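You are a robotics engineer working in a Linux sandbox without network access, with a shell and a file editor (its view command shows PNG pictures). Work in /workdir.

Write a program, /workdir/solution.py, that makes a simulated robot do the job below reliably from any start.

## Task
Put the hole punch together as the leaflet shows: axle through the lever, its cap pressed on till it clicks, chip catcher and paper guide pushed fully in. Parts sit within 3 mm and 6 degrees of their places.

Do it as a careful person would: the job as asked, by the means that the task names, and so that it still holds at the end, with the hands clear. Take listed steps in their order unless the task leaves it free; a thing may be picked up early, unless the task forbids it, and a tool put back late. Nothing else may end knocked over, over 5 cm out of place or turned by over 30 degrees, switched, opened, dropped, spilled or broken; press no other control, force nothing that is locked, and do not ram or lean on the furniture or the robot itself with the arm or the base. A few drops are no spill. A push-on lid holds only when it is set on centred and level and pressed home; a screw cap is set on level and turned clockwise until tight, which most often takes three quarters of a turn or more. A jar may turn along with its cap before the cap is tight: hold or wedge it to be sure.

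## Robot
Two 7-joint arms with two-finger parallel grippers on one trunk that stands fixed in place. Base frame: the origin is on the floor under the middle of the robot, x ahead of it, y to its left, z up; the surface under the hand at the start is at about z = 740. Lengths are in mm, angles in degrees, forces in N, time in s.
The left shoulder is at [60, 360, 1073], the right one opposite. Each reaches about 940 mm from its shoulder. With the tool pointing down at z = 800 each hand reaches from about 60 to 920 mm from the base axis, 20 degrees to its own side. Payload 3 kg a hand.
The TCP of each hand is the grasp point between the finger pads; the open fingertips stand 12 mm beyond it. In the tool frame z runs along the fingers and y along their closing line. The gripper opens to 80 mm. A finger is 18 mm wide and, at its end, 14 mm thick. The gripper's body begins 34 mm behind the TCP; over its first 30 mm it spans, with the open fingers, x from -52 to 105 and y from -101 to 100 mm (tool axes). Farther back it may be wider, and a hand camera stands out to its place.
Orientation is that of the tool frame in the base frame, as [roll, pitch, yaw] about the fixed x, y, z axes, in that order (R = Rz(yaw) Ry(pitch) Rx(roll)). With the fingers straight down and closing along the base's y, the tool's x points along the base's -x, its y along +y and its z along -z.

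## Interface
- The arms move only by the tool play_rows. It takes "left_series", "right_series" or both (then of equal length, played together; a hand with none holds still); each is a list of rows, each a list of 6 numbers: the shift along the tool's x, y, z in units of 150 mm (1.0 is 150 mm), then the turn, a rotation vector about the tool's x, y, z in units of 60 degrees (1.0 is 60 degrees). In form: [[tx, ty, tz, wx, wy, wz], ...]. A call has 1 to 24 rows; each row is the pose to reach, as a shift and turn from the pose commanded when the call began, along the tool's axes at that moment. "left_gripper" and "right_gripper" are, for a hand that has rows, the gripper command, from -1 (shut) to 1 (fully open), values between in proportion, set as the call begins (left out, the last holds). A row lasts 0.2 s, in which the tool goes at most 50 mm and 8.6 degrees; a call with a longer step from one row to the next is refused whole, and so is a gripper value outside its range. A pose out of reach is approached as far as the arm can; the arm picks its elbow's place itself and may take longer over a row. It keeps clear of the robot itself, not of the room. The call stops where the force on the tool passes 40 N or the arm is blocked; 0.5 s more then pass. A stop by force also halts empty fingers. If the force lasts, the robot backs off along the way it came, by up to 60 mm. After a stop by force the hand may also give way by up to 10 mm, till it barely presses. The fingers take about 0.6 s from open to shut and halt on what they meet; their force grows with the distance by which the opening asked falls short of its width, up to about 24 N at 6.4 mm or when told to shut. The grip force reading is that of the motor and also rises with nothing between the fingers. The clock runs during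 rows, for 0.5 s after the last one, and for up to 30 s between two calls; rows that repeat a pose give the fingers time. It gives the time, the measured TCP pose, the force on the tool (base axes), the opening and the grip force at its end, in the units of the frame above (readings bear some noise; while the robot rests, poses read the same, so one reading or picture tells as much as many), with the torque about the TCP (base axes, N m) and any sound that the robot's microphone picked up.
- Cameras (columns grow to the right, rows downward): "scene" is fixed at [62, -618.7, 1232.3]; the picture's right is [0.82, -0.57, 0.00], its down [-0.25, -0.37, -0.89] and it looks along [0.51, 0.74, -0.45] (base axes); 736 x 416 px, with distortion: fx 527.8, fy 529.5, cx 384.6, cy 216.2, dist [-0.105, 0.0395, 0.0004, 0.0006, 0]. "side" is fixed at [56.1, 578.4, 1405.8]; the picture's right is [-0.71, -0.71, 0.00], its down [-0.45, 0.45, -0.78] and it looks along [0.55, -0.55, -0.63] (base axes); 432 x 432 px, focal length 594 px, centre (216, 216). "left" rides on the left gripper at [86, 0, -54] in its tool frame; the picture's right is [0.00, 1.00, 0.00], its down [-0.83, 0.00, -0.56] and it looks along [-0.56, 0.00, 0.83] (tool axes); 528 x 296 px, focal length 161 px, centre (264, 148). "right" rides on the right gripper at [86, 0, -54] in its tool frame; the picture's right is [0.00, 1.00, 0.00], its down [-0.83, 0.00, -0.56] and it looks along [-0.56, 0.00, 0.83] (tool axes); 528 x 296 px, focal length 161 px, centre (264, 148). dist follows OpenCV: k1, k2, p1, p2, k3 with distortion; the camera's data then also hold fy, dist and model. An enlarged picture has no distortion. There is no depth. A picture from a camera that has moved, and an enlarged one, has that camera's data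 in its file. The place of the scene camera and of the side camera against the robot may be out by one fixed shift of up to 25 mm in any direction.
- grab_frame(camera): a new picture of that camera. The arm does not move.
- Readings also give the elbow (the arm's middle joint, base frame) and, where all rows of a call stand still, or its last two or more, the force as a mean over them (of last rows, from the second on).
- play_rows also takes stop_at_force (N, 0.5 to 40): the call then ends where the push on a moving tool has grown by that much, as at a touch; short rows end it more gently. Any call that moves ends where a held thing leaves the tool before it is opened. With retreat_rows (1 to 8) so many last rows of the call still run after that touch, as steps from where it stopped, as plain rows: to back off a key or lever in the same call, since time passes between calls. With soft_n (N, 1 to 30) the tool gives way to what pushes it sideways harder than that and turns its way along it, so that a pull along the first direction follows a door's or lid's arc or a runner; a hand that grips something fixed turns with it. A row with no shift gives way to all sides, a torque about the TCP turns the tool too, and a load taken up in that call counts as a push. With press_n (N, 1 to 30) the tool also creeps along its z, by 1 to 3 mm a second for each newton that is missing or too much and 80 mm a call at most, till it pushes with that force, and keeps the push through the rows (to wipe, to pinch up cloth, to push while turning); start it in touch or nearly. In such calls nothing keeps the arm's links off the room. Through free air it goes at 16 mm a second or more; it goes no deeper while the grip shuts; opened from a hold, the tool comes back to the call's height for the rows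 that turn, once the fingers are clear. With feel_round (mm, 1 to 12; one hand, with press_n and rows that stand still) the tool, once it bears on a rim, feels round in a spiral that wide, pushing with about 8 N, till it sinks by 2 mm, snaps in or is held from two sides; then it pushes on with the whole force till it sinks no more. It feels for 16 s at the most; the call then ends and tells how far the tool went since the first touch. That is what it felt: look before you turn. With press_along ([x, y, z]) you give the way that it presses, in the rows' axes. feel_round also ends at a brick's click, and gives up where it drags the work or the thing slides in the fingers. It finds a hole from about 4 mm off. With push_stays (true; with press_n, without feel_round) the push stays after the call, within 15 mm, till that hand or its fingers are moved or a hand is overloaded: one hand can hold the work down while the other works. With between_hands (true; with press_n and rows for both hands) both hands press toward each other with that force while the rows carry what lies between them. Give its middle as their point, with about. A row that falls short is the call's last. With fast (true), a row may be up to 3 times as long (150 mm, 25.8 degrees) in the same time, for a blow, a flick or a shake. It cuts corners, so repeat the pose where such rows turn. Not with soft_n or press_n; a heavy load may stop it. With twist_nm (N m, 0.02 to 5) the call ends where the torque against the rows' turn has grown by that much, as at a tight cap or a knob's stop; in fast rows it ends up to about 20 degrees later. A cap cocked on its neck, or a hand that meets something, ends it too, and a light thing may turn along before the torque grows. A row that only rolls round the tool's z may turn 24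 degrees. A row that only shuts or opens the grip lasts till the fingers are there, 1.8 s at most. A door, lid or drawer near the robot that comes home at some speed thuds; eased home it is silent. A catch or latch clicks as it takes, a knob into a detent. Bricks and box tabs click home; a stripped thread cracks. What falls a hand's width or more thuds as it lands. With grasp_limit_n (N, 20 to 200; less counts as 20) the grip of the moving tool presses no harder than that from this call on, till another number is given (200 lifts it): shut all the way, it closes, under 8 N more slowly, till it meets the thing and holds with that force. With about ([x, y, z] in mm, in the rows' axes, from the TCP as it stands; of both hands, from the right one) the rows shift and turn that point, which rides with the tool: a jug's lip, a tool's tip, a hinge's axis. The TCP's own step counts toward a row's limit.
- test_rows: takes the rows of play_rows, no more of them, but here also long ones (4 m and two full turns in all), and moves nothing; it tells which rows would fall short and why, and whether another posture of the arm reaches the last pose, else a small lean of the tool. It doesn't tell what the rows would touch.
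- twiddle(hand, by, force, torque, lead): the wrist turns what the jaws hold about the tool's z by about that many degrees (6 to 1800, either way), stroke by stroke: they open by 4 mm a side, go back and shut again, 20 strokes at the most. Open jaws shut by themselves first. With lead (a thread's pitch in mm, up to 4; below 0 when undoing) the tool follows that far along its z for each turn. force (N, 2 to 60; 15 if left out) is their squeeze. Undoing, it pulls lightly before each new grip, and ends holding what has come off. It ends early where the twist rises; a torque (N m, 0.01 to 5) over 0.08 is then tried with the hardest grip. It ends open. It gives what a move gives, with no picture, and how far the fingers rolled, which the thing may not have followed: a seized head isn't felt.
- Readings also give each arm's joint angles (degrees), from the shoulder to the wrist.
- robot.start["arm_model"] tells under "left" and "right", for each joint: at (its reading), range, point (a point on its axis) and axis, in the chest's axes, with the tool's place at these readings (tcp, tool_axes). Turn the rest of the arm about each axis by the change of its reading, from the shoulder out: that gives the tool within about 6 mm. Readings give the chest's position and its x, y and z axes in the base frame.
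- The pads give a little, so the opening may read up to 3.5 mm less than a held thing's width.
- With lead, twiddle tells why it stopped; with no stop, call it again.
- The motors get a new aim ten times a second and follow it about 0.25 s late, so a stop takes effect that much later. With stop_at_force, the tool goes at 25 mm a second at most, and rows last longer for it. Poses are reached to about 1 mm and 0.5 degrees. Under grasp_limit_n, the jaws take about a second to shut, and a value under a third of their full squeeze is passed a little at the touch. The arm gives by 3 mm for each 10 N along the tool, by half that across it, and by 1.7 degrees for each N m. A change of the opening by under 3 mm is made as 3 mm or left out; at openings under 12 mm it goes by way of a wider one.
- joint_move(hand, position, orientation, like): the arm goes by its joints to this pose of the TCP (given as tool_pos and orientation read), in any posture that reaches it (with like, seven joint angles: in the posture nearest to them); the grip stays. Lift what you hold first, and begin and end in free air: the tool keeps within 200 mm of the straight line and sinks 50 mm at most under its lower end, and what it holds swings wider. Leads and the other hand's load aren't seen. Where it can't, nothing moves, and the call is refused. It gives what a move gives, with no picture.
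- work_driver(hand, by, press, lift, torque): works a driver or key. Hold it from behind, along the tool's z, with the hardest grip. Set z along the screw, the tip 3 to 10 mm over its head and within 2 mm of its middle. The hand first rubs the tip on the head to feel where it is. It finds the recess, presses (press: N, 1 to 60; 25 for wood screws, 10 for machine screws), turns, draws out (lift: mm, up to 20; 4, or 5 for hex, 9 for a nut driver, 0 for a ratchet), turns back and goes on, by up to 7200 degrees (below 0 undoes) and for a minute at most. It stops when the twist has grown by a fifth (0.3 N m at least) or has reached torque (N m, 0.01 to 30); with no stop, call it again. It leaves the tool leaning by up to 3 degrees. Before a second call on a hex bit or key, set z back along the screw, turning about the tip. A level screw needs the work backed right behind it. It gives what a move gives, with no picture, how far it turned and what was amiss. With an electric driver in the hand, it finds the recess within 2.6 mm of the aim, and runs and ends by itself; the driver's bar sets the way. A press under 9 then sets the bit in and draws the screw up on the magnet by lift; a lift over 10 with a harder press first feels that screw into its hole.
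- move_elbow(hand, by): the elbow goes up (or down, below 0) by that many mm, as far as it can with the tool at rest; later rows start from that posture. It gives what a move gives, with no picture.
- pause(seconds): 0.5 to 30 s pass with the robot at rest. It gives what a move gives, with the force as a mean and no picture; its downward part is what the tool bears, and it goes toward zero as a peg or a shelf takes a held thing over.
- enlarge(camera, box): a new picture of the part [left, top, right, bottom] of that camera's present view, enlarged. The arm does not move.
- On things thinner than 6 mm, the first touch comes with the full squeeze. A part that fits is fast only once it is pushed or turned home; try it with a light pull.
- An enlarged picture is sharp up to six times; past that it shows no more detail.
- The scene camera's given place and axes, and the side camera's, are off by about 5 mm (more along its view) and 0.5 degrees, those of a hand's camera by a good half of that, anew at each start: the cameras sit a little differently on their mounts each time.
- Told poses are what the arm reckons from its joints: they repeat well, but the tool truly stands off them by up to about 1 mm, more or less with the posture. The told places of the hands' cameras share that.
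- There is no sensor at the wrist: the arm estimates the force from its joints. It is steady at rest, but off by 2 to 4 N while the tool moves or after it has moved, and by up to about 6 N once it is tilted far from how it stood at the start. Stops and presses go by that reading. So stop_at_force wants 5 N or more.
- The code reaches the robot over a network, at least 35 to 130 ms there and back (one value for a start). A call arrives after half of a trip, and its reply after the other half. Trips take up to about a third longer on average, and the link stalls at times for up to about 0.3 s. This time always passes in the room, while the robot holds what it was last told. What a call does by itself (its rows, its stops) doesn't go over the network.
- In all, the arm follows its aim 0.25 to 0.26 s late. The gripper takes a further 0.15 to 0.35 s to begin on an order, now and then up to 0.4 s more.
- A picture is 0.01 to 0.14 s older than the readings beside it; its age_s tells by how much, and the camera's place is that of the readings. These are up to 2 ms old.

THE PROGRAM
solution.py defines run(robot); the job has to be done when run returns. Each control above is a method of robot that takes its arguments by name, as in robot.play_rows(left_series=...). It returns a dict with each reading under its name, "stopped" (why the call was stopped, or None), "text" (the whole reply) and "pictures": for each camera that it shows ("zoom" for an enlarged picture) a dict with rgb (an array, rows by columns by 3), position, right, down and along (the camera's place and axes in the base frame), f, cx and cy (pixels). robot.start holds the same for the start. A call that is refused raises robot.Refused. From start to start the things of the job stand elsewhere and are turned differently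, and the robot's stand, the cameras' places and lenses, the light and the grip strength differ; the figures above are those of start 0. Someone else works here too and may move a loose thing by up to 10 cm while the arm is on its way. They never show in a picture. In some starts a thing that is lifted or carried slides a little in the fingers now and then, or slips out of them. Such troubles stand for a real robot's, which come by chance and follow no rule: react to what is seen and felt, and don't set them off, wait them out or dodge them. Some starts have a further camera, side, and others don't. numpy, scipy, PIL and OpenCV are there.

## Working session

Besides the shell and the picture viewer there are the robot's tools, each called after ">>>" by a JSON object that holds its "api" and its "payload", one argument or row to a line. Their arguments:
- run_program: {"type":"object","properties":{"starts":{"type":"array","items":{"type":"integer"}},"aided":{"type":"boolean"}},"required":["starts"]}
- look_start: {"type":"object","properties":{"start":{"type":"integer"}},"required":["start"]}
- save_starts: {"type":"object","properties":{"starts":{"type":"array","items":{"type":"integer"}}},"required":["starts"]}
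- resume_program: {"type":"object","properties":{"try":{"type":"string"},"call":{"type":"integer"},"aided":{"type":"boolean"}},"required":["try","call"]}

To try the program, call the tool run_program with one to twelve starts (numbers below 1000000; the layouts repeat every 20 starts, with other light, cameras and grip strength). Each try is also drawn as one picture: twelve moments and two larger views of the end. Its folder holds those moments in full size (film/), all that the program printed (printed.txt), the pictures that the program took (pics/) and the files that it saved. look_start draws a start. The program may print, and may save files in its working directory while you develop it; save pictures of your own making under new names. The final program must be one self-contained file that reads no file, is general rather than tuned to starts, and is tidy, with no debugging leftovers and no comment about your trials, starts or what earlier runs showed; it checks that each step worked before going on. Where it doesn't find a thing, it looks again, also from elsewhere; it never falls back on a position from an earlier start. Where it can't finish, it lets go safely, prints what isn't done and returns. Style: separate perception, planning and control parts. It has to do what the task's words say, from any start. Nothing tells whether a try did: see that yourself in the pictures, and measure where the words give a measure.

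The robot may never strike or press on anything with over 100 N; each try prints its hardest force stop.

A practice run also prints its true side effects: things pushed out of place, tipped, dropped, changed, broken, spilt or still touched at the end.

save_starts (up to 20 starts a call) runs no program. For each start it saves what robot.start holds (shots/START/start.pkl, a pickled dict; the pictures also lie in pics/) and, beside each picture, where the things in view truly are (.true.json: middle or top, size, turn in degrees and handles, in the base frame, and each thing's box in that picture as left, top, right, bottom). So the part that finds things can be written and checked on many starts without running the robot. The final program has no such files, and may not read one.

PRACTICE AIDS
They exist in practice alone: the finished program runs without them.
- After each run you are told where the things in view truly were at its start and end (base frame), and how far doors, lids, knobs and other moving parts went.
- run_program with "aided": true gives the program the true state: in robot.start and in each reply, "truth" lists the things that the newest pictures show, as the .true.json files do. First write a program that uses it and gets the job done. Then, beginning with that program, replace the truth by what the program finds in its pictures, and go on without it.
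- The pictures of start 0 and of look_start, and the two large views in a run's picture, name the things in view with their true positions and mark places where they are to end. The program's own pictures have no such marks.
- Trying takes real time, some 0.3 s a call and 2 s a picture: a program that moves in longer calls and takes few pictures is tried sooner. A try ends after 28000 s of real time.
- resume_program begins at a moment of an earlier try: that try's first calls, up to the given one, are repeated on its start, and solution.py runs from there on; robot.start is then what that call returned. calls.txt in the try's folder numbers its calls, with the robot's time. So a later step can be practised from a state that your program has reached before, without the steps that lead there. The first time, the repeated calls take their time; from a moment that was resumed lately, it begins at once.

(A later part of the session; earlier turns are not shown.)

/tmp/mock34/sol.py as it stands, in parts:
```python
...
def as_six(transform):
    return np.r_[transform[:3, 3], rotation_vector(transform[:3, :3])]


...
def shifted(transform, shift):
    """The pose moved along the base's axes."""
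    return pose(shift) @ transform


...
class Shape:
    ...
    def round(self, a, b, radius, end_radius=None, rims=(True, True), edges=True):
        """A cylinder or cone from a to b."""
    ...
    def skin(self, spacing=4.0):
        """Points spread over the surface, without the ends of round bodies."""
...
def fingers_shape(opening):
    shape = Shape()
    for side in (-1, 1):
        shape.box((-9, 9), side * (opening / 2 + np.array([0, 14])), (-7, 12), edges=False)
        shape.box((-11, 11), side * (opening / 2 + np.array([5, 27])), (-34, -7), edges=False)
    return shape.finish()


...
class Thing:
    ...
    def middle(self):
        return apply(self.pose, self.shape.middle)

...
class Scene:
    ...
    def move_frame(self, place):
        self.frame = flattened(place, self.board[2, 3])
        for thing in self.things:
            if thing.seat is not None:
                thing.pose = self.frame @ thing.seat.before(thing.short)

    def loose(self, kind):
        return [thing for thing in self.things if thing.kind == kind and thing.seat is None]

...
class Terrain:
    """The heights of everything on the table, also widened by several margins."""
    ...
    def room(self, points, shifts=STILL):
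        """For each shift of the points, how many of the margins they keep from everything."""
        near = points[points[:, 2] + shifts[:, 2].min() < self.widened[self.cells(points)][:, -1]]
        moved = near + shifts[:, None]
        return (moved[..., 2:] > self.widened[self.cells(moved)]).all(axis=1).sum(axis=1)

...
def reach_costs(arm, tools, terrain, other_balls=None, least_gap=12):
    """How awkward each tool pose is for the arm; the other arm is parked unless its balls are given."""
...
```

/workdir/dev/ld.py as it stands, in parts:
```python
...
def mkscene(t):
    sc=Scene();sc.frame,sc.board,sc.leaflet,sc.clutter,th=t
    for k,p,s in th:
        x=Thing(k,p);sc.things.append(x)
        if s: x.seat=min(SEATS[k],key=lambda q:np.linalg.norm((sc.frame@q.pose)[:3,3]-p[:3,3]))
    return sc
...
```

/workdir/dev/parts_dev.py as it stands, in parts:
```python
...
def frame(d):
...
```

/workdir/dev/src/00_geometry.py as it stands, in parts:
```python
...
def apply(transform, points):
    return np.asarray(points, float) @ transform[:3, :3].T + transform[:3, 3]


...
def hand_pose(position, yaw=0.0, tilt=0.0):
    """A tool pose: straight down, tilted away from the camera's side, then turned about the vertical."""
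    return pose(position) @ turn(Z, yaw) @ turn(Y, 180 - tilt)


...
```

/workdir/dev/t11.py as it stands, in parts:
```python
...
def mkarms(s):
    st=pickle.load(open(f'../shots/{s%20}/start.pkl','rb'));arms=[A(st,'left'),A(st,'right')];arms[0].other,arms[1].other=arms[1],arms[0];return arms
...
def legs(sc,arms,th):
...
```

```bash
cd /workdir/dev; export OMP_NUM_THREADS=1 OPENBLAS_NUM_THREADS=1; cat > t47.py <<'E'
from tr import *
for extra in (0,8,16):
    d=rl('025_start138','p172');sc=mkscene(d[0]);arms=mkarms(18)
    if not extra: print(sc.frame[:3,3],as_six(sc.leaflet),as_six(sc.board),[ (t.kind,t.middle.round()) for t in sc.things])
    sc.move_frame(shifted(sc.frame,(-extra,0,0)))
    th=max(sc.loose('spring'),key=lambda t:t.middle[0])
    print(extra);legs(sc,arms,th)
E
python3 t47.py; cat src/12_parts.py | sed -n 1,170p
```

```text
[651.8  -14.61 748.01] [807.12   4.58 740.01   0.     0.    -0.1 ] [649.59 -15.15 748.01   0.     0.    -0.1 ] [('spring', array([667.,  25., 803.])), ('lever', array([685., 235., 759.])), ('catcher', array([417., -70., 753.])), ('guide', array([502., 271., 762.])), ('axle', array([ 755., -192.,  766.])), ('pin', array([ 495., -185.,  745.])), ('pin', array([695.,  76., 754.])), ('cap', array([ 628., -269.,  762.])), ('spring', array([776.,  -3., 758.]))]
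0
spring NO PLAN [123.73  11.8   10.  ] [0. 0. 1.]
8
spring NO PLAN [131.73  11.8   10.  ] [0. 0. 1.]
16
spring NO PLAN [139.73  11.8   10.  ] [0. 0. 1.]

# The frame's origin is under its middle, with x toward its back. A loose part's x runs from its leading tip to the end
# by which it is held, and its z is up.

def section(x, half_width, bottom, top, lean=0.0):
    return [(x + lean, -half_width, bottom), (x + lean, half_width, bottom), (x, half_width, top), (x, -half_width, top)]


def frame_shape():
    shape = Shape(3.0)
    shape.box((-75, 75), (-61, 61), (0, 21.1))
    shape.box((40, 75), (-55, 55), (21.1, 67))
    shape.box((40, 43.2), (-55, 55), (67, 70.8))
    shape.box((71, 75), (-55, 55), (67, 73.6))
    for side in (-1, 1):
        shape.box((40, 75), (side * 55, side * 61), (21.1, 94))
        shape.box((2.9, 40), (side * 28.1, side * 52.1), (25, 44.6))
        shape.circle((57, side * 55, 79.1), Y, 4.6)
        shape.circle((57, side * 61, 79.1), Y, 4.6)
        shape.circle((15, side * 40, 44.6), Z, 3.1)
        shape.circle((15, side * 40, 48), Z, 9)
        shape.circle((15, side * 40, 48), Z, 11.25)
    shape.outline([(-0.7, -61, 4), (30.7, -61, 4), (30.7, -61, 15.8), (-0.7, -61, 15.8)])
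    shape.outline([(-50.3, 61, 4), (-36.5, 61, 4), (-36.5, 61, 15.7), (-50.3, 61, 15.7)])
    return shape.finish()


def headed_rod_shape(radius, length, head_radius, head_length, chamfer, spacing):
    shape = Shape(spacing, shiny=True)
    shape.round((0, 0, 0), (2.7, 0, 0), 1.3, radius, rims=(True, False))
    shape.round((2.7, 0, 0), (length - head_length, 0, 0), radius, rims=(False, True))
    shape.round((length - head_length, 0, 0), (length - chamfer, 0, 0), head_radius, rims=(True, chamfer > 0.5))
    shape.round((length - chamfer, 0, 0), (length, 0, 0), head_radius, head_radius - chamfer, edges=False)
    shape.circle((length, 0, 0), X, head_radius - chamfer)
    return shape.finish()


def spring_shape():
    shape = Shape(1.2, detail=2.2, trust=0.05)
    shape.round((1, 0, 0), (19, 0, 0), 6.85)
    for x, end in ((1, 0), (19, 20)):
        shape.round((x, 0, 0), (end, 0, 0), 6.7, 5.8, edges=False)
        shape.circle((end, 0, 0), X, 4.8)
    for x in np.linspace(3, 17, 7):
        shape.stripe((x, 0, 0), X, 6.85)
    return shape.finish()


def cap_shape():
    shape = Shape(1.2)
    shape.round((0, 0, 0), (16.8, 0, 0), 8.9, rims=(True, False))
    shape.round((16.8, 0, 0), (17.8, 0, 0), 8.9, 7.8, rims=(False, True))
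    shape.circle((0, 0, 0), X, 4.6)
    return shape.finish()


def lever_shape():
    shape = Shape(3.0)
    shape.box((-12.9, 12.9), (-53.9, 53.9), (-12, 11.6))
    shape.box((12.9, 52.1), (-53.9, 53.9), (-3.8, 11.6))
    shape.loft(section(52.1, 17, 0, 10), section(100.8, 17, 13.3, 22.2, 2.5))
    shape.loft(section(100.8, 18.3, 14.5, 22.4, 2.5), section(137, 18.3, 24, 31.8, 2.5))
    for side in (-1, 1):
        shape.circle((0, side * 53.9, 0), Y, 4.5)
    return shape.finish()


def catcher_shape():
    shape = Shape(2.5)
    shape.loft(section(0, 12.5, 2, 9), section(4, 15.3, 0, 11))
    shape.box((4, 5.5), (-15.3, 15.3), (0, 11))
    shape.box((5.5, 112.2), (-13.3, 13.3), (0, 2))
    shape.box((112.2, 115.2), (-15.3, 15.3), (0, 11))
    for side in (-1, 1):
        shape.box((5.5, 112.2), (side * 13.3, side * 15.3), (0, 11))
    shape.box((115.2, 131), (-15, 15), (-0.5, 25.7))
    return shape.finish()


def guide_shape():
    shape = Shape(2.5)
    shape.loft(section(0, 4.2, 2, 9), section(4.7, 6.55, 0, 10.8))
    shape.box((4.7, 131), (-6.55, 6.55), (0, 10.8))
    shape.box((131, 143.8), (-10.7, 10.7), (-0.5, 27.6))
    return shape.finish()


def bushings_shape(shape):
    for y in (-19.3, -66.5):
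        shape.round((-100, y, 0), (-100, y, 20), 9, edges=False)
    return shape


def board_shape():
    """The kit's board with its pegs, bushings and rests."""
    shape = bushings_shape(Shape(6.0))
    shape.box((-130, 130), (-290, 290), (-BOARD_THICKNESS, 0))
    for y in (28.5, 76):
        shape.round((-100, y, 0), (-100, y, 7.5), 3, edges=False)
    shape.box((20, 101), (176, 186.5), (0, 7.5), edges=False)
    for y in (-129.5, -209.5):
        for x, height in (((96, 100), 19), ((100, 109), 14.3), ((109, 113), 19)):
            shape.box(x, (y - 7, y + 7), (0, height), edges=False)
    shape.box((-33.5, -6.5), (-261.3, -247.6), (0, 5), edges=False)
    for x in (-33.5, -10.5):
        shape.box((x, x + 4), (-261.3, -247.6), (5, 8), edges=False)
    return shape.finish()


def leaflet_shape():
    """The leaning card, with its origin at the middle of its foot."""
    shape = Shape(12.0)
    shape.loft(section(0, 211, 0, 262, 0) + np.outer((0, 0, 151, 151), X), section(190, 211, 0, 262), edges=False)
    shape.outline(shape.rings[0][0] + 4 * Z)
    return shape.finish()


def patch_shape():
    """A piece of the ground, for planning views of it."""
    shape = Shape(8.0)
    for radius in (12, 28):
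        shape.circle((0, 0, 3), Z, radius)
    return shape.finish()


@functools.cache
def fingers_shape(opening):
    shape = Shape()
    for side in (-1, 1):
        shape.box((-9, 9), side * (opening / 2 + np.array([0, 14])), (-7, 12), edges=False)
        shape.box((-11, 11), side * (opening / 2 + np.array([5, 27])), (-34, -7), edges=False)
    return shape.finish()


def palm_shape():
    """The gripper's body and the wrist, in the tool's frame."""
    shape = Shape()
    shape.box((-20, 20), (-102, 102), (-60, -34), edges=False)
    shape.box((-20, 28), (-102, 102), (-110, -60), edges=False)
    shape.box((-52, -20), (-18, 18), (-86, -47), edges=False)
    shape.round((0, 0, -110), (0, 0, -265), 46, 60, edges=False)
    return shape.finish()


def camera_shape():
    shape = Shape()
    shape.box((76, 110), (-12, 12), (-82, -48), edges=False)
    shape.box((28, 90), (-8, 8), (-100, -74), edges=False)
    return shape.finish()


BOARD_THICKNESS = 8.0

SHAPES = {
    "board": board_shape(),
    "bushings": bushings_shape(Shape()).finish(),
    "leaflet": leaflet_shape(),
    "patch": patch_shape(),
    "palm": palm_shape(),
    "camera": camera_shape(),
    "frame": frame_shape(),
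    "spring": spring_shape(),
    "pin": headed_rod_shape(2.85, 47.7, 7.85, 9.6, 0.3, 1.5),
    "lever": lever_shape(),
    "axle": headed_rod_shape(3.9, 149.4, 8.95, 15.8, 1.0, 2.0),
    "cap": cap_shape(),
    "catcher": catcher_shape(),
    "guide": guide_shape(),
}
```

```bash
cd /workdir/dev; export OMP_NUM_THREADS=1 OPENBLAS_NUM_THREADS=1; cat > t47.py <<'E'
from tr import *
for extra in (-28,0,14):
    d=rl('025_start138','p172');sc=mkscene(d[0]);arms=mkarms(18)
    sc.move_frame(shifted(sc.frame,(-extra,0,0)))
    th=max(sc.loose('spring'),key=lambda t:t.middle[0]);te=Terrain(sc,[th])
    print(extra)
    for yaw in (-24,-12,0,12,24):
      row=[]
      for tilt in (-16,-12,-8,-4,0,4,8,12,16):
        T=hand_pose(th.middle+(0,0,14),yaw,tilt)
        r=[reach_costs(a,T[None],te)[0] for a in arms]
        row.append('%4.1f/%4.1f p%d f%d'%(min(r[0],99),min(r[1],99),te.room(apply(T,te.PALM)-4*Z)[0],te.room(apply(T,fingers_shape(25).skin(5.))-1.2*Z)[0]))
      print(yaw,T[:3,0].round(1),' | '.join(row))
E
python3 t47.py; cat src/30_kinematics.py; grep -n "def hand_pose" -A8 src/00_geometry.py
```

```text
-28
-24 [-0.9  0.4 -0.3] 99.0/99.0 p0 f0 | 99.0/99.0 p0 f0 | 99.0/99.0 p0 f0 | 99.0/99.0 p0 f0 |  1.3/ 0.5 p0 f0 |  0.0/ 0.1 p0 f0 |  0.0/ 0.0 p0 f0 |  0.0/ 0.0 p0 f0 |  0.1/ 0.0 p0 f0
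-12 [-0.9  0.2 -0.3] 99.0/99.0 p0 f2 | 99.0/99.0 p0 f2 | 99.0/99.0 p0 f2 | 99.0/99.0 p0 f1 |  1.3/ 0.5 p0 f1 |  0.0/ 0.0 p0 f0 |  0.0/ 0.0 p0 f0 |  0.0/ 0.0 p0 f0 |  0.1/ 0.0 p0 f0
0 [-1.   0.  -0.3] 99.0/99.0 p0 f3 | 99.0/99.0 p1 f3 | 99.0/99.0 p1 f3 | 99.0/99.0 p0 f3 |  1.3/ 0.5 p0 f3 |  0.0/ 0.0 p0 f2 |  0.0/ 0.0 p0 f2 |  0.0/ 0.0 p0 f1 |  0.1/ 0.1 p0 f0
12 [-0.9 -0.2 -0.3] 99.0/99.0 p0 f2 | 99.0/99.0 p0 f1 | 99.0/99.0 p0 f1 | 99.0/99.0 p0 f1 |  1.3/ 0.5 p0 f1 |  0.1/ 0.0 p0 f0 |  0.0/ 0.0 p0 f0 |  0.0/ 0.0 p0 f0 |  0.1/ 0.1 p0 f0
24 [-0.9 -0.4 -0.3] 99.0/99.0 p0 f0 | 99.0/99.0 p0 f0 | 99.0/99.0 p0 f0 | 99.0/99.0 p0 f0 |  1.3/ 0.5 p0 f0 |  0.1/ 0.0 p0 f0 |  0.0/ 0.0 p0 f0 |  0.0/ 0.0 p0 f0 |  0.0/ 0.1 p0 f0
0
-24 [-0.9  0.4 -0.3] 99.0/99.0 p0 f4 | 99.0/99.0 p0 f4 | 99.0/99.0 p0 f4 | 99.0/99.0 p0 f3 |  1.4/ 0.5 p0 f3 |  0.2/ 0.1 p0 f3 |  0.0/ 0.0 p0 f3 |  0.0/ 0.0 p0 f3 |  0.1/ 0.0 p0 f3
-12 [-0.9  0.2 -0.3] 99.0/99.0 p0 f4 | 99.0/99.0 p0 f4 | 99.0/99.0 p2 f4 | 99.0/99.0 p3 f4 |  1.4/ 0.5 p0 f4 |  0.2/ 0.0 p0 f4 |  0.0/ 0.0 p0 f4 |  0.0/ 0.0 p0 f4 |  0.1/ 0.0 p0 f4
0 [-1.   0.  -0.3] 99.0/99.0 p0 f4 | 99.0/99.0 p1 f4 | 99.0/99.0 p2 f4 | 99.0/99.0 p3 f4 |  1.4/ 0.5 p0 f4 |  0.2/ 0.0 p0 f4 |  0.0/ 0.0 p0 f4 |  0.0/ 0.0 p0 f4 |  0.1/ 0.1 p0 f4
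12 [-0.9 -0.2 -0.3] 99.0/99.0 p0 f4 | 99.0/99.0 p0 f4 | 99.0/99.0 p2 f4 | 99.0/99.0 p3 f4 |  1.4/ 0.5 p0 f4 |  0.3/ 0.0 p0 f4 |  0.0/ 0.0 p0 f4 |  0.0/ 0.0 p0 f4 |  0.1/ 0.1 p0 f4
24 [-0.9 -0.4 -0.3] 99.0/99.0 p0 f3 | 99.0/99.0 p0 f4 | 99.0/99.0 p0 f4 | 99.0/99.0 p0 f3 |  1.4/ 0.5 p0 f3 |  0.3/ 0.0 p0 f3 |  0.0/ 0.0 p0 f3 |  0.0/ 0.0 p0 f3 |  0.1/ 0.1 p0 f3
14
-24 [-0.9  0.4 -0.3] 99.0/99.0 p0 f4 | 99.0/99.0 p0 f4 | 99.0/99.0 p0 f4 | 99.0/99.0 p0 f3 |  1.4/ 0.5 p0 f3 |  0.2/ 0.1 p0 f3 |  0.4/ 0.0 p0 f3 |  0.0/ 0.0 p0 f3 |  0.1/ 0.0 p0 f3
-12 [-0.9  0.2 -0.3] 99.0/99.0 p0 f4 | 99.0/99.0 p0 f4 | 99.0/99.0 p2 f4 | 99.0/99.0 p1 f4 |  1.4/ 0.5 p0 f4 |  0.2/ 0.0 p0 f4 |  0.4/ 0.0 p0 f4 |  0.0/ 0.1 p0 f4 |  0.1/ 0.0 p0 f4
0 [-1.   0.  -0.3] 99.0/99.0 p0 f4 | 99.0/99.0 p1 f4 | 99.0/99.0 p2 f4 | 99.0/99.0 p2 f4 |  1.4/ 0.5 p0 f4 |  0.2/ 0.0 p0 f4 |  0.4/ 0.0 p0 f4 |  0.0/ 0.0 p0 f4 |  0.1/ 0.1 p0 f4
12 [-0.9 -0.2 -0.3] 99.0/99.0 p0 f4 | 99.0/99.0 p0 f4 | 99.0/99.0 p2 f4 | 99.0/99.0 p1 f4 |  1.4/ 0.5 p0 f4 |  0.3/ 0.0 p0 f4 |  0.3/ 0.0 p0 f4 |  0.5/ 0.0 p0 f4 |  0.1/ 0.1 p0 f4
24 [-0.9 -0.4 -0.3] 99.0/99.0 p0 f3 | 99.0/99.0 p0 f4 | 99.0/99.0 p0 f4 | 99.0/99.0 p0 f3 |  1.4/ 0.5 p0 f3 |  0.3/ 0.0 p0 f3 |  0.3/ 0.4 p0 f3 |  0.4/ 0.1 p0 f3 |  0.1/ 0.1 p0 f3


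# ======================================================================================================================
# Planning: kinematics
# ======================================================================================================================

class Kinematics:
    """One arm's joints, worked for many postures at once."""

    EASY = np.array([0, 10, 0, 110, 0, 60, -45.0])
    PULL = np.array([0.4, 0, 1, 0, 0.6, 0.1, 0.05])
    ARM_BALLS = ((1, 2, 0.5, 75), (1, 2, 1, 75), (3, 4, 0, 75), (3, 4, 0.25, 70), (3, 4, 0.5, 65), (3, 4, 0.75, 65), (3, 4, 1, 70))
    HAND_BALLS = np.array([(0, 0, -215, 65), (0, 0, -140, 52), (-15, 0, -72, 48), (4, 62, -72, 55), (4, -62, -72, 55),
                           (92, 0, -68, 28), (0, 20, -12, 26), (0, -20, -12, 26)], float)

    def __init__(self, start, hand):
        model = start["arm_model"][hand]
        chest = pose(start["chest position"], np.array(start["chest axes"], float).T)
        self.zero = np.array(model["at"], float)
        self.low, self.high = np.array(model["range"], float).T
        self.anchors = apply(chest, model["point"])
        self.axes = unit(np.array(model["axis"], float) @ chest[:3, :3].T)
        self.tool = chest @ pose(model["tcp"], Rotation.from_matrix(np.array(model["tool_axes"], float).T).as_matrix())

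    def forward(self, angles):
        """Tool poses, and the joints' anchor points and axes."""
        turns = np.radians(angles - self.zero)
        rotation, shift = np.tile(np.eye(3), (len(angles), 1, 1)), np.zeros((len(angles), 3))
        anchors, axes = [], []
        for anchor, axis, angle in zip(self.anchors, self.axes, turns.T):
            anchors.append(rotation @ anchor + shift)
            axes.append(rotation @ axis)
            cross = np.cross(np.eye(3), axis)
            rotation = rotation @ (np.eye(3) + np.sin(angle)[:, None, None] * cross
                                   + (1 - np.cos(angle))[:, None, None] * (cross @ cross))
            shift = anchors[-1] - rotation @ anchor
        tools = np.tile(np.eye(4), (len(angles), 1, 1))
        tools[:, :3, :3], tools[:, :3, 3] = rotation, shift
        return tools @ self.tool, np.stack(anchors, axis=1), np.stack(axes, axis=1)

    def balls(self, angles, load=None):
        """The centres (for each posture) and the radii of balls that enclose the arm, the hand and its load."""
        tools, anchors, _ = self.forward(np.atleast_2d(angles))
        links = [anchors[:, a] + share * (anchors[:, b] - anchors[:, a]) for a, b, share, _ in self.ARM_BALLS]
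        hand = self.HAND_BALLS
        if load:
            hand = np.vstack([hand, np.insert(apply(load.pose, load.shape.skin(25.0)), 3, 0, axis=1)])
        centres = hand[:, :3] @ tools[:, :3, :3].transpose(0, 2, 1) + tools[:, None, :3, 3]
        radii = np.r_[[ball[3] for ball in self.ARM_BALLS], hand[:, 3]]
        return np.concatenate([np.stack(links, axis=1), centres], axis=1), radii

    def solve(self, targets, angles, rounds=26):
        """Postures for the target poses, found from the given ones, and whether each reaches its target."""
        angles = np.array(np.broadcast_to(angles, (len(targets), 7)), float)
        low, high = self.low + 4, self.high - 4
        for step in range(rounds + 1):
            tools, anchors, axes = self.forward(angles)
            twist = Rotation.from_matrix(targets[:, :3, :3] @ tools[:, :3, :3].transpose(0, 2, 1)).as_rotvec()
            error = np.hstack([(targets[:, :3, 3] - tools[:, :3, 3]) / 300, twist])
            if step == rounds:
                return angles, np.linalg.norm(error, axis=1) < 0.004
            jacobian = np.concatenate([np.cross(axes, tools[:, None, :3, 3] - anchors) / 300, axes], axis=2)
            crowding = np.maximum(low + 25 - angles, 0) - np.maximum(angles - high + 25, 0)
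            wish = np.radians(0.12 * self.PULL * (self.EASY - angles) + 0.3 * crowding) * (step < rounds - 4)
            freedom = np.clip(np.minimum(angles - low, high - angles) / 8, 0.05, 1)[..., None]
            left = error - np.einsum("nj,njk->nk", wish, jacobian)
            gram = jacobian.transpose(0, 2, 1) @ (jacobian * freedom) + 1e-3 * np.eye(6)
            change = wish + ((jacobian * freedom) @ np.linalg.solve(gram, left[..., None]))[..., 0]
            change *= np.minimum(1, 0.4 / np.maximum(np.abs(change).max(axis=1, keepdims=True), 1e-9))
            angles = np.clip(angles + np.degrees(change), low, high)

    def strain(self, angles):
        """How awkward postures are: near joint limits, with a straight elbow or wrist, or with the elbow swung aside."""
        room = np.minimum(angles - self.low, self.high - angles)
        return (np.sum(np.maximum(1 - room / 25, 0) ** 2, axis=1) * 2 + np.maximum(1 - (angles[:, 3] - 27) / 25, 0) ** 2
                + 1.5 * np.maximum(1 - angles[:, 5] / 28, 0) ** 2 + (angles[:, 2] / 70) ** 2 + (angles[:, 4] / 130) ** 2
                + np.maximum(np.abs(angles[:, 4]) / 20 - 5, 0) ** 2)

    def postures(self, targets):
        """The easiest posture for each target, and its strain (infinite where it is out of reach)."""
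        seeds = [self.EASY + (0, 0, 0, 0, bend, 0, roll) for bend, roll in ((0, -70), (0, 70), (90, -80), (-90, 80))]
        angles, reached = self.solve(np.tile(targets, (len(seeds), 1, 1)), np.repeat(seeds, len(targets), axis=0))
        strain = np.where(reached, self.strain(angles), np.inf).reshape(len(seeds), -1)
        best = strain.argmin(axis=0), np.arange(len(targets))
        return angles.reshape(len(seeds), -1, 7)[best], strain[best]
90:def hand_pose(position, yaw=0.0, tilt=0.0):
91-    """A tool pose: straight down, tilted away from the camera's side, then turned about the vertical."""
92-    return pose(position) @ turn(Z, yaw) @ turn(Y, 180 - tilt)
93-
94-
95-def lean_and_yaw(tool):
96-    """Splits a tool's rotation into a lean from straight down (a rotation vector) and a turn about the vertical."""
97-    lean = unit(np.cross(-Z, tool[:3, 2])) * angle_between(-Z, tool[:3, 2])
98-    forward = -nudge(np.r_[0, 0, 0, -lean])[:3, :3] @ tool[:3, 0]
```

```bash
cd /workdir/dev; cat src/22_scene.py src/24_search.py
```

```text
# ======================================================================================================================
# Perception: what is known of the scene
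# ======================================================================================================================

KIT = {"lever": 1, "catcher": 1, "guide": 1, "axle": 1, "pin": 2, "cap": 1, "spring": 2}
KIT_ORDER = {kind: rank for rank, kind in enumerate(KIT)}
ROUND = ("spring", "pin", "axle", "cap")
SMALL = ("spring", "pin", "cap")
BALANCE = {"lever": 30, "catcher": 85, "guide": 85, "axle": 93, "pin": 35, "cap": 9, "spring": 10}
UPRIGHT = turn(Y, -90)
TABLE_HEIGHT = 740.0


class Thing:
    """A part of the kit; once it is fitted, it has a `seat` on the frame and is `short` of home by so much."""

    def __init__(self, kind, place):
        self.kind, self.pose, self.shape = kind, place, SHAPES[kind]
        self.evidence = self.share = self.short = 0.0
        self.seat, self.clicked = None, False

    @property
    def middle(self):
        return apply(self.pose, self.shape.middle)

    def overlaps(self, other):
        return any(np.mean(a.shape.distance(apply(inverse(a.pose) @ b.pose, b.shape.skin())) < 2.5) > 0.3
                   for a, b in ((self, other), (other, self)))


def levelled(kind, place):
    """A round part's pose, spun about its axis so that its y is horizontal."""
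    if kind not in ROUND:
        return place
    side, top = across(place[:3, 0])
    return pose(place[:3, 3], np.column_stack([place[:3, 0], side, top]))


def end_for_end(kind, place):
    return place @ pose(2 * SHAPES[kind].middle[0] * X) @ turn(Z, 180)


def flattened(place, height):
    """The pose of something that stands flat at a height."""
    return pose((*place[:2, 3], height)) @ turn(Z, np.degrees(np.arctan2(place[1, 0], place[0, 0])))


class Scene:
    """The board, the frame, the parts and the things that stand about them."""

    def __init__(self):
        self.board = self.frame = self.first_frame = self.leaflet = None
        self.clutter = self.bumps = np.zeros((0, 3))
        self.things, self.mistakes = [], []

    @property
    def table(self):
        return self.board[2, 3] - BOARD_THICKNESS

    def move_frame(self, place):
        self.frame = flattened(place, self.board[2, 3])
        for thing in self.things:
            if thing.seat is not None:
                thing.pose = self.frame @ thing.seat.before(thing.short)

    def loose(self, kind):
        return [thing for thing in self.things if thing.kind == kind and thing.seat is None]

    def fitted(self, kind):
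        return [thing for thing in self.things if thing.kind == kind and thing.seat is not None]

    def free_seats(self, kind):
        return [seat for seat in SEATS[kind] if not any(thing.seat is seat for thing in self.things)]

    def dismiss(self, thing):
        """Forgets a part that is not there, and keeps it from being found again."""
        self.things.remove(thing)
        self.mistakes.append(thing)

    def forgive(self):
        """Forgets the finds that were dismissed and the places at which the fingers met something."""
        self.mistakes, self.bumps = [], self.bumps[:0]

    def solids(self, without=()):
        """Shapes and poses of what stands on the board."""
        parts = [(thing.shape, thing.pose) for thing in self.things if thing not in without]
        return [(SHAPES["frame"], self.frame)] + parts + [(SHAPES["bushings"], self.board)]

    def surroundings(self):
        return [(SHAPES["board"], self.board)] + [(SHAPES["leaflet"], self.leaflet)] * (self.leaflet is not None)

    def has_room_for(self, thing):
        """Whether a loose part at its pose would be outside the frame and the larger parts."""
        skin = apply(thing.pose, thing.shape.skin())
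        small = [other for other in self.things if other is thing or KIT_ORDER[other.kind] > KIT_ORDER[thing.kind]]
        return all(np.mean(shape.distance(apply(inverse(place), skin)) < -1.5) < 0.15
                   for shape, place in self.solids(small)[:-1])

    def ground(self, points, inset=0.0):
        """The height of the table, board or frame under each point."""
        heights = [SHAPES[kind].heights(apply(inverse(place), points), inset) + place[2, 3]
                   for kind, place in (("board", self.board), ("frame", self.frame))]
        return np.maximum(np.max(heights, axis=0), self.table)

    def settle(self, kind, place, tipping=24):
        """The pose in which a part comes to rest if it is let down from this one and may tip by so much."""
        balance, axis = apply(place, BALANCE[kind] * X), across(place[:3, 0])[0]
        poses = [shifted(turn(axis, pitch) @ shifted(place, -balance), balance) for pitch in np.arange(-tipping, tipping + 1, 2.0)]
        points = np.array([apply(p, np.vstack([SHAPES[kind].corners, SHAPES[kind].skin(7.0)])) for p in poses])
        hover = (points[..., 2] - self.ground(points.reshape(-1, 3), 1.5).reshape(len(poses), -1)).min(axis=1)
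        return shifted(poses[hover.argmax()], -hover.max() * Z)

    def snap(self, kind, place):
        """A small part's pose, put right where it is nearly upright or nearly at rest on the ground."""
        if kind not in SMALL:
            return place
        middle, upright = SHAPES[kind].middle, abs(place[2, 0]) > 0.95
        if upright:
            place = pose(apply(place, middle)) @ turn(Y, -90 * np.sign(place[2, 0])) @ pose(-middle)
        settled = self.settle(kind, levelled(kind, place), 0 if upright else 6)
        return settled if np.linalg.norm(apply(settled, middle) - apply(place, middle)) < 3.5 else place


# ======================================================================================================================
# Perception: finding things
# ======================================================================================================================

TINTS = {"lever": "red", "pin": "gold", "cap": "black", "spring": "steel", "axle": "grey", "catcher": "grey", "guide": "grey"}
ROLLS = {"lever": (0, 180), "catcher": (0, -90, 90), "guide": (0, -90, 90)}
RADII = {"spring": 6, "cap": 5, "pin": 14}
IN_HAND, SLIP, ASKEW = np.array([(2, 0.5, 2, 1.5, 5, 1.5), (6, 0, 6, 0, 12, 0), (0, 1, 0, 5, 0, 3)])
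EVIDENCE = operator.attrgetter("evidence")
RESTS = {"axle": pose((104.5, -101.3, 18.3)) @ turn(Z, -90), "cap": pose((-21, -263, 13.9)) @ turn(Z, 90)}


class TopView:
    """A view laid out flat on a horizontal plane, with x along its columns and y along its rows."""

    def __init__(self, view, low, high, level, cell=1.0):
        self.view, self.level, self.cell = view, level, cell
        x, y = np.meshgrid(np.arange(low[0], high[0], cell), np.arange(low[1], high[1], cell))
        self.points = np.dstack([x, y, np.full(x.shape, level)])
        self.pixels = view.project(self.points)
        self.valid = view.holds(self.pixels, 6)
        self.wanted = np.ones(x.shape, bool)
        self.rgb = sample(view.smooth, self.pixels)

    def mask(self, name):
        return (tint(name, self.rgb / self.view.grey) & self.valid).astype(np.float32)

    def cover(self, solids, border=2):
        """Takes the cells that these solids hide out of the search."""
        hidden = np.zeros(self.valid.shape, np.uint8)
        for shape, place in solids:
            for rings in shape.rings:
                corners, eye = apply(place, np.vstack(rings)), self.view.camera[:3, 3]
                flat = eye + (corners - eye) * (eye[2] - self.level) / np.maximum(eye[2] - corners[:, 2:], 10)
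                cells = (flat - self.points[0, 0])[:, :2] / self.cell
                cv2.fillConvexPoly(hidden, cv2.convexHull(cells.astype(np.int32)), 1)
        self.valid = self.valid & ~cv2.dilate(hidden, np.ones((2 * border + 1,) * 2)).astype(bool)

    def peaks(self, scores, count, apart):
        """The cells with the highest scores, each well away from the better ones."""
        scores = np.where(self.valid & self.wanted, scores, 0).astype(np.float32)
        for _ in range(count):
            cell = np.unravel_index(scores.argmax(), scores.shape)
            if scores[cell] <= 0:
                return
            yield cell
            cv2.circle(scores, cell[::-1], apart, 0, -1)

    def match(self, shape, posture, colour, count):
        """The places of its middle, and the headings, at which a shape's outline and colour fit best."""
        eye = shape.middle + 5000 * posture[2, :3]
        points, tangents = shape.edge_points(eye), apply(posture, shape.tangents)
        seen = (np.abs(tangents[:, 2]) < 0.5) & ~shape.hides(points, eye)
        spots = apply(posture, points[seen] - shape.middle) @ (1, 1j, 0) / 2
        doubled = -(tangents[seen, :2] @ (1, 1j)) ** 2
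        field = edge_field(sample((self.view.matte if shape.shiny else self.view).smooth, self.pixels))
        field = field * self.valid * cv2.dilate(self.mask(colour), np.ones((5, 5)))
        field = cv2.GaussianBlur(np.dstack([field.real, field.imag]), (0, 0), 1.3)[::2, ::2]
        half, headings, scores = int(shape.extent / 2) + 2, np.arange(0, 360, 4), []
        for spin in np.exp(1j * np.radians(headings)):
            kernel = np.zeros((2 * half + 1,) * 2, np.complex64)
            cells = np.round(spots * spin)
            kernel[cells.imag.astype(int) + half, cells.real.astype(int) + half] = doubled * spin ** 2
            scores.append(cv2.filter2D(field[..., 0], -1, kernel.real, borderType=cv2.BORDER_CONSTANT)
                          + cv2.filter2D(field[..., 1], -1, kernel.imag, borderType=cv2.BORDER_CONSTANT))
        best = np.kron(np.max(scores, axis=0), np.ones((2, 2)))[:self.valid.shape[0], :self.valid.shape[1]]
        return [(self.points[i, j], headings[np.argmax([s[i // 2, j // 2] for s in scores])])
                for i, j in self.peaks(best, count, 40)]

    def centroid(self, weights, spot, radius):
        weights = weights * (np.linalg.norm(self.points - spot, axis=2) < radius)
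        return np.tensordot(weights, self.points) / weights.sum() if weights.any() else spot

    def blobs(self, weights, size, count, least):
        """The middles of the strongest blobs."""
        density = cv2.GaussianBlur((weights * self.valid).astype(np.float32), (0, 0), size / 4)
        return [self.points[cell] for cell in self.peaks(density - least, count, int(size))]


def postures_of(kind):
    """The rotations in which a small round part may rest."""
    lying = [turn(Z, heading) for heading in range(0, 180 if kind == "spring" else 360, 10 if kind == "pin" else 15)]
    return lying + [UPRIGHT] + [inverse(UPRIGHT)] * (kind != "spring")


def guesses(kind, top, roll):
    """Rough places of a kind of part: where its middle is seen, and the rotations worth trying there."""
    mask = top.mask(TINTS[kind])
    if kind == "pin":
        spots = [top.centroid(mask, spot, radius) for spot in top.blobs(mask, 30, 2, 0.15) for radius in (42, 22)]
    elif kind == "cap":
        spots = top.blobs(mask - 1.5 * cv2.blur(mask, (45, 45)), 22, 2, 0.2)
    elif kind == "spring":
        shade = top.rgb.mean(axis=2) / top.view.grey.mean()
        spots = top.blobs(np.minimum(np.abs(cv2.GaussianBlur(shade, (0, 0), 2.0) - shade), 0.25) * mask, 20, 4, 0.025)
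    else:
        return [(spot, [turn(Z, heading + more) @ turn(X, roll) for more in (-1.5, 0, 1.5, 178.5, 180, 181.5)])
                for spot, heading in top.match(SHAPES[kind], turn(X, roll), TINTS[kind], 2)]
    return [(spot, postures_of(kind)) for spot in spots]


def rest_along(scene, kind, eye, spot, rotation, tipping):
    """The resting pose of a part whose middle lies on the ray from the eye through the spot."""
    shape, middle = SHAPES[kind], spot
    for _ in range(2):
        place = pose(middle) @ rotation @ pose(-shape.middle)
        if kind == "pin" and rotation[2, 0] > 0.9:
            place = shifted(place, (scene.board[2, 3] - place[2, 3]) * Z)
        else:
            place = scene.settle(kind, place, tipping)
        settled = apply(place, shape.middle)
        middle = eye + (spot - eye) * (settled[2] - eye[2]) / (spot[2] - eye[2])
    return shifted(place, middle - settled)


def slide_onto(view, kind, place, radius):
    """Moves a pose across the view to where the picture bears it out best; also returns the evidence."""
    outline = Outline(view, SHAPES[kind], inverse(view.camera) @ place)
    evidence, _, shift = outline.slide(radius, TINTS.get(kind))
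    return shifted(place, view.camera[:3, :2] @ shift / outline.scale), evidence


def appraise(views, kind, place):
    """A part at this pose, with the evidence for it in the views and the share of its outline that they bear out."""
    outlines = [Outline(view, SHAPES[kind], inverse(view.camera) @ place) for view in views]
    evidence, shares = np.array([outline.slide(1.0, TINTS.get(kind))[:2] for outline in outlines]).T
    lengths = [outline.lengths.sum() for outline in outlines]
    thing = Thing(kind, levelled(kind, place))
    thing.evidence, thing.share = evidence.sum(), shares @ lengths / max(sum(lengths), 30)
    return thing


def closer_fit(views, kind, place, spreads=(3, 3, 2, 3, 3, 4)):
    body = Body(SHAPES[kind], place, spreads)
    return appraise(refine(views, [body], (3, 2, 1.5, 1, 0.7), views[0].station), kind, body.pose)


def identify(scene, kind, views, spot, rotations, radius):
    """The best fit of a resting part round a spot of the first view."""
    view, shape, eye = views[0], SHAPES[kind], views[0].camera[:3, 3]
    tries = []
    for rotation, tipping in itertools.product(rotations, (24,) if kind in SMALL else (24, 0)):
        place, evidence = slide_onto(view, kind, rest_along(scene, kind, eye, spot, rotation, tipping), radius)
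        tries.append((place, rotation, evidence + sum(slide_onto(other, kind, place, 3)[1] for other in views[1:])))
    found = []
    for (place, rotation, _), tipping in itertools.product(sorted(tries, key=lambda item: -item[2])[:3], (24, 0)):
        place = rest_along(scene, kind, eye, apply(place, shape.middle), rotation, tipping)
        found.append(closer_fit(views, kind, slide_onto(view, kind, place, 4)[0], (3, 3, 0.7, 2, 2, 6)))
    return max(found, key=EVIDENCE)


def right_way_round(views, place, expected):
    """The cap's pose or that pose end for end, going by where its dark hole is seen, or else by the expected pose."""
    rings = np.multiply.outer((2.5, 6.8), [(0, np.cos(t), np.sin(t)) for t in np.arange(16) * np.pi / 8])

    def evidence(option):
        total = 0.02 * option[:3, 0] @ expected[:3, 0]
        for view in views:
            pixels = view.project(apply(slide_onto(view, "cap", option, 2.5)[0], rings))
            inner, outer = np.log(sample(view.smooth.mean(axis=2), pixels) + 2)
            eye = view.camera[:3, 3]
            facing = option[:3, 0] @ unit(option[:3, 3] - eye)
            if facing > 0.25 and not hidden(option[None, :3, 3], eye, view.blockers, SHAPES["cap"])[0]:
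                total += facing * np.clip(np.percentile(outer, 25) - np.median(inner) - 0.45, -0.45, 0.6)
        return total

    return max(place, end_for_end("cap", place), key=evidence)


def recognise(scene, thing, views):
    """The best fit of a part in close views: near the pose that it is thought to have, or at rest in another."""
    kind, views = thing.kind, sorted(views, key=lambda view: view.camera[2, 2])
    body, middle = Body(thing.shape, thing.pose, None), pose(thing.shape.middle)
    body.search(views, (4.5, 4.5, 3, 0, 0, 3), np.full(6, 1.5), 1.5)
    found = [closer_fit(views, kind, body.pose)]

    def shake(limits, steps):
        body.pose = max(found, key=EVIDENCE).pose
        poses = np.array([body.pose @ middle @ nudge(six) @ inverse(middle) for six in grid(limits, steps)])
        return [closer_fit(views, kind, place) for place, _ in body.choose(views, poses, 1.5)]

    if kind in SMALL:
        found.append(identify(scene, kind, views, thing.middle, postures_of(kind), 8))
    else:
        found += shake((36, 4.5, 3, 0, 0, 2), (1.5, 1.5, 3, 1, 1, 1))
        best = max(found, key=EVIDENCE)
        heading = flattened(shifted(best.pose, -best.pose[:3, 3]), 0)
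        rotations = [heading @ turn(Z, more) @ turn(X, roll) for more in (0, 180) for roll in ROLLS.get(kind, (0,))]
        found.append(identify(scene, kind, views, best.middle, rotations, 8))
        for _ in range(0 if kind in ROUND else 2):
            found += shake((0, 4.5, 6, 20, 10, 0), (1, 1.5, 1.5, 5, 1.25, 1))
    best = max(found, key=EVIDENCE)
    if kind == "cap":
        best.pose = right_way_round(views, best.pose, thing.pose)
    return best


def grip_guesses(kind, load, expected, views, slip, askew):
    """Poses in the hand, with their spreads, that are worth a closer fit; the first view is that hand's own.

    The part may have slid and swung between the pads by `slip` times the usual, and a large one may sit askew.
    """
    freedom = np.array([1, 1, 1, 1, 0.15 if kind == "cap" else 1, 1])
    swing = 80 / max(np.linalg.norm(apply(expected, load.shape.corners), axis=1).max(), 20)
    bodies = [Body(load.shape, expected, None, load.hand) for _ in range(1 + (askew and kind not in SMALL))]
    for body in bodies[1:]:
        body.search(views[:1], ASKEW, np.full(6, 0.5), 0.8)
    for body in bodies:
        found = body.search(views, SLIP * freedom * slip, (1.2, 1, 1.2, 1, swing, 1), 1.2, 0.05 / load.shape.trust ** 0.6)
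        for place, _ in found[:1 if kind in SMALL else 3]:
            yield place, IN_HAND * freedom * min(slip, 1)


def top_view(scene, view, low, high, level):
    """A top view in which what is known to stand on the table is left out of the search."""
    top = TopView(view, low, high, level)
    on_frame = int(level > scene.frame[2, 3] + 20)
    top.cover(scene.solids()[on_frame:-1] + scene.surroundings()[1:])
    return top


def find_parts(scene, views):
    """Replaces the scene's loose parts by those that the views show best."""
    before = [thing for thing in scene.things if thing.seat is None]
    scene.things = [thing for thing in scene.things if thing.seat is not None]
    for view in views:
        view.blockers = list(view.blockers) + scene.solids()
    tops = []
    for view in views:
        eye, middle = view.camera[:3, 3], scene.board[:3, 3]
        top = top_view(scene, view, (middle[0] - 390, eye[1] - 330), (middle[0] + 200, eye[1] + 330), middle[2] + 6)
        top.wanted = (top.points[..., 1] - middle[1]) * np.sign(eye[1] - middle[1]) > -25
        tops.append(top)
    for kind in KIT:
        add_parts(scene, kind, tops, CHANCE, [thing.pose for thing in before if thing.kind == kind])
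        for top in tops:
            top.cover([(thing.shape, thing.pose) for thing in scene.loose(kind)])


def add_parts(scene, kind, tops, least_share, likely=()):
    """Looks for a kind of part in top views and at its likely poses, and keeps as many of the best finds as the kit has."""
    wanted, found = KIT[kind] - len(scene.fitted(kind)), scene.loose(kind)
    likely = [*likely, scene.board @ RESTS[kind]] if kind in RESTS else likely
    for top, place in itertools.product(tops, likely if wanted else ()):
        found.append(appraise([top.view], kind, slide_onto(top.view, kind, place, 4)[0]))
        found[-1].evidence *= 1.5
    for roll in ROLLS.get(kind, (0,)) if wanted else ():
        if not (roll and found and max(found, key=EVIDENCE).share > 0.35):
            found += [identify(scene, kind, [top.view], *guess, RADII.get(kind, 18))
                      for top in tops for guess in guesses(kind, top, roll)]
    scene.things = [thing for thing in scene.things if thing not in found]
    for thing in sorted(found, key=EVIDENCE, reverse=True):
        others = [other for other in scene.things + scene.mistakes if other.kind == kind]
        plausible = thing.share > least_share and not any(map(thing.overlaps, others)) and scene.has_room_for(thing)
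        if plausible and len(scene.loose(kind)) < wanted:
            scene.things.append(thing)


def hiding_places(scene, last_seen):
    """Spots to search when a part is not seen from above: on and round the frame, then all over the table."""
    near = apply(scene.frame, [(110, 25, 0), (110, -25, 0), (-25, 10, 21), (-25, -10, 21), (20, 95, 0), (20, -95, 0)])
    far = apply(scene.board, [(x, y, 0) for x in (-110, 70, -290) for y in (0, -180, 180, -360, 360)])
    return [spot for spots in (near, far) for spot in sorted(spots, key=lambda spot: np.linalg.norm(spot - last_seen))]


def blue_spot(views, height):
    """Roughly where the frame is, going by its colour."""
    spots = []
    for view in views:
        eye = view.camera[:3, 3]
        top = TopView(view, eye[:2] - (350, 600), eye[:2] + 600, height + 35, 5.0)
        spots += [(cv2.GaussianBlur(top.mask("blue"), (0, 0), 10), top)]
    density, top = max(spots, key=lambda item: item[0].max())
    cell = np.unravel_index(density.argmax(), density.shape)
    return top.points[cell] - 35 * Z if density[cell] > 0.2 else None


def find_frame(scene, views, spot):
    """The frame's pose: where it was last seen, or round a rough place with any heading; None if it is at neither."""
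    def closer(place, bonus):
        body, seen = Body(SHAPES["frame"], place, (5, 5, 0.5, 0.1, 0.1, 3)), [copy.copy(view) for view in views]
        for view in seen:
            view.blockers = view.blockers + [(thing.shape, place @ thing.seat.pose) for thing in scene.things if thing.seat]
        body.search(seen, (6, 6, 0, 0, 0, 4), (1.5, 1.5, 1, 1, 1, 1), 1.5)
        return body.share(refine(seen, [body], (3, 2, 1.5, 1))) + bonus, body.pose

    fits = [(0.22, None)] + ([] if scene.frame is None else [closer(scene.frame, 0.1)])
    if spot is not None:
        bodies = [Body(SHAPES["frame"], pose(spot) @ turn(Z, yaw), None) for yaw in range(-180, 180, 12)]
        best = max(bodies, key=lambda body: body.search(views, (45, 45, 0, 0, 0, 4), (5, 5, 1, 1, 1, 4), 4)[0][1])
        fits.append(closer(best.pose, 0))
    return max(fits, key=lambda fit: fit[0])[1]


def find_board(views, frame):
    """The pose of the board on which the frame stands."""
    body = Body(SHAPES["board"], flattened(frame, frame[2, 3]), (3, 3, 0.05, 0.02, 0.02, 1))
    body.search(views, (70, 70, 0, 0, 0, 6), (5, 5, 1, 1, 1, 1.5), 4)
    refine(views, [body], (6, 4, 2, 1.5))
    return flattened(body.pose, frame[2, 3])


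def ring_contrast(view, inner, outer, places):
    """For each pose, how much brighter the picture is at the inner points than at the outer ones."""
    brightness, total = cv2.GaussianBlur(np.log(view.smooth.mean(axis=2) + 10), (0, 0), 0.8), 0
    pixels = [view.project(np.einsum("nij,mj->nmi", places[:, :3, :3], ring) + places[:, None, :3, 3]) for ring in (inner, outer)]
    step = sample(brightness, pixels[0]) - sample(brightness, pixels[1])
    return (np.clip(step, -0.3, 0.3) * view.holds(pixels[0]) * view.holds(pixels[1])).sum(axis=1)


def find_leaflet(scene, views):
    """The pose of the bright card behind the board, if there is one."""
    shape = SHAPES["leaflet"]
    inward = np.cross(shape.tangents, shape.planes[0, 4, :3])
    inward *= np.sign(np.sum(inward * (shape.points.mean(axis=0) - shape.points), axis=1))[:, None]
    place = scene.board @ pose((220, 0, -BOARD_THICKNESS))
    for width, steps in ((10, (8, 12, 3)), (3, (1.5, 2, 0.5))):
        grid = itertools.product(np.arange(-11, 12) * steps[0], np.arange(-12, 13) * steps[1], np.arange(-5, 6) * steps[2])
        places = np.array([place @ pose((x, y, 0)) @ turn(Z, yaw) for x, y, yaw in grid])
        contrast = sum(ring_contrast(view, shape.points + width * inward, shape.points - width * inward, places) for view in views)
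        place = places[contrast.argmax()]
    return place if contrast.max() > 5 else None


def find_clutter(scene, views):
    """Points on the heap of cloth beside the board, taken to rise steeply from its rim."""
    points = [np.zeros((0, 3))]
    for view in views:
        eye = view.camera[:3, 3]
        top = TopView(view, eye[:2] - (350, 500), eye[:2] + 500, scene.table, 5.0)
        heap = cv2.morphologyEx(top.mask("teal").astype(np.uint8), cv2.MORPH_CLOSE, np.ones((3, 3)))
        inside = cv2.distanceTransform(cv2.morphologyEx(heap, cv2.MORPH_OPEN, np.ones((5, 5))), cv2.DIST_L2, 3) * top.cell
        chosen = (inside > 0) & (np.sign(top.points[..., 1] - scene.board[1, 3]) == np.sign(eye[1] - scene.board[1, 3]))
        points.append(top.points[chosen] + np.outer(np.minimum(1.5 * inside[chosen], 150), Z))
    return np.vstack(points)
```

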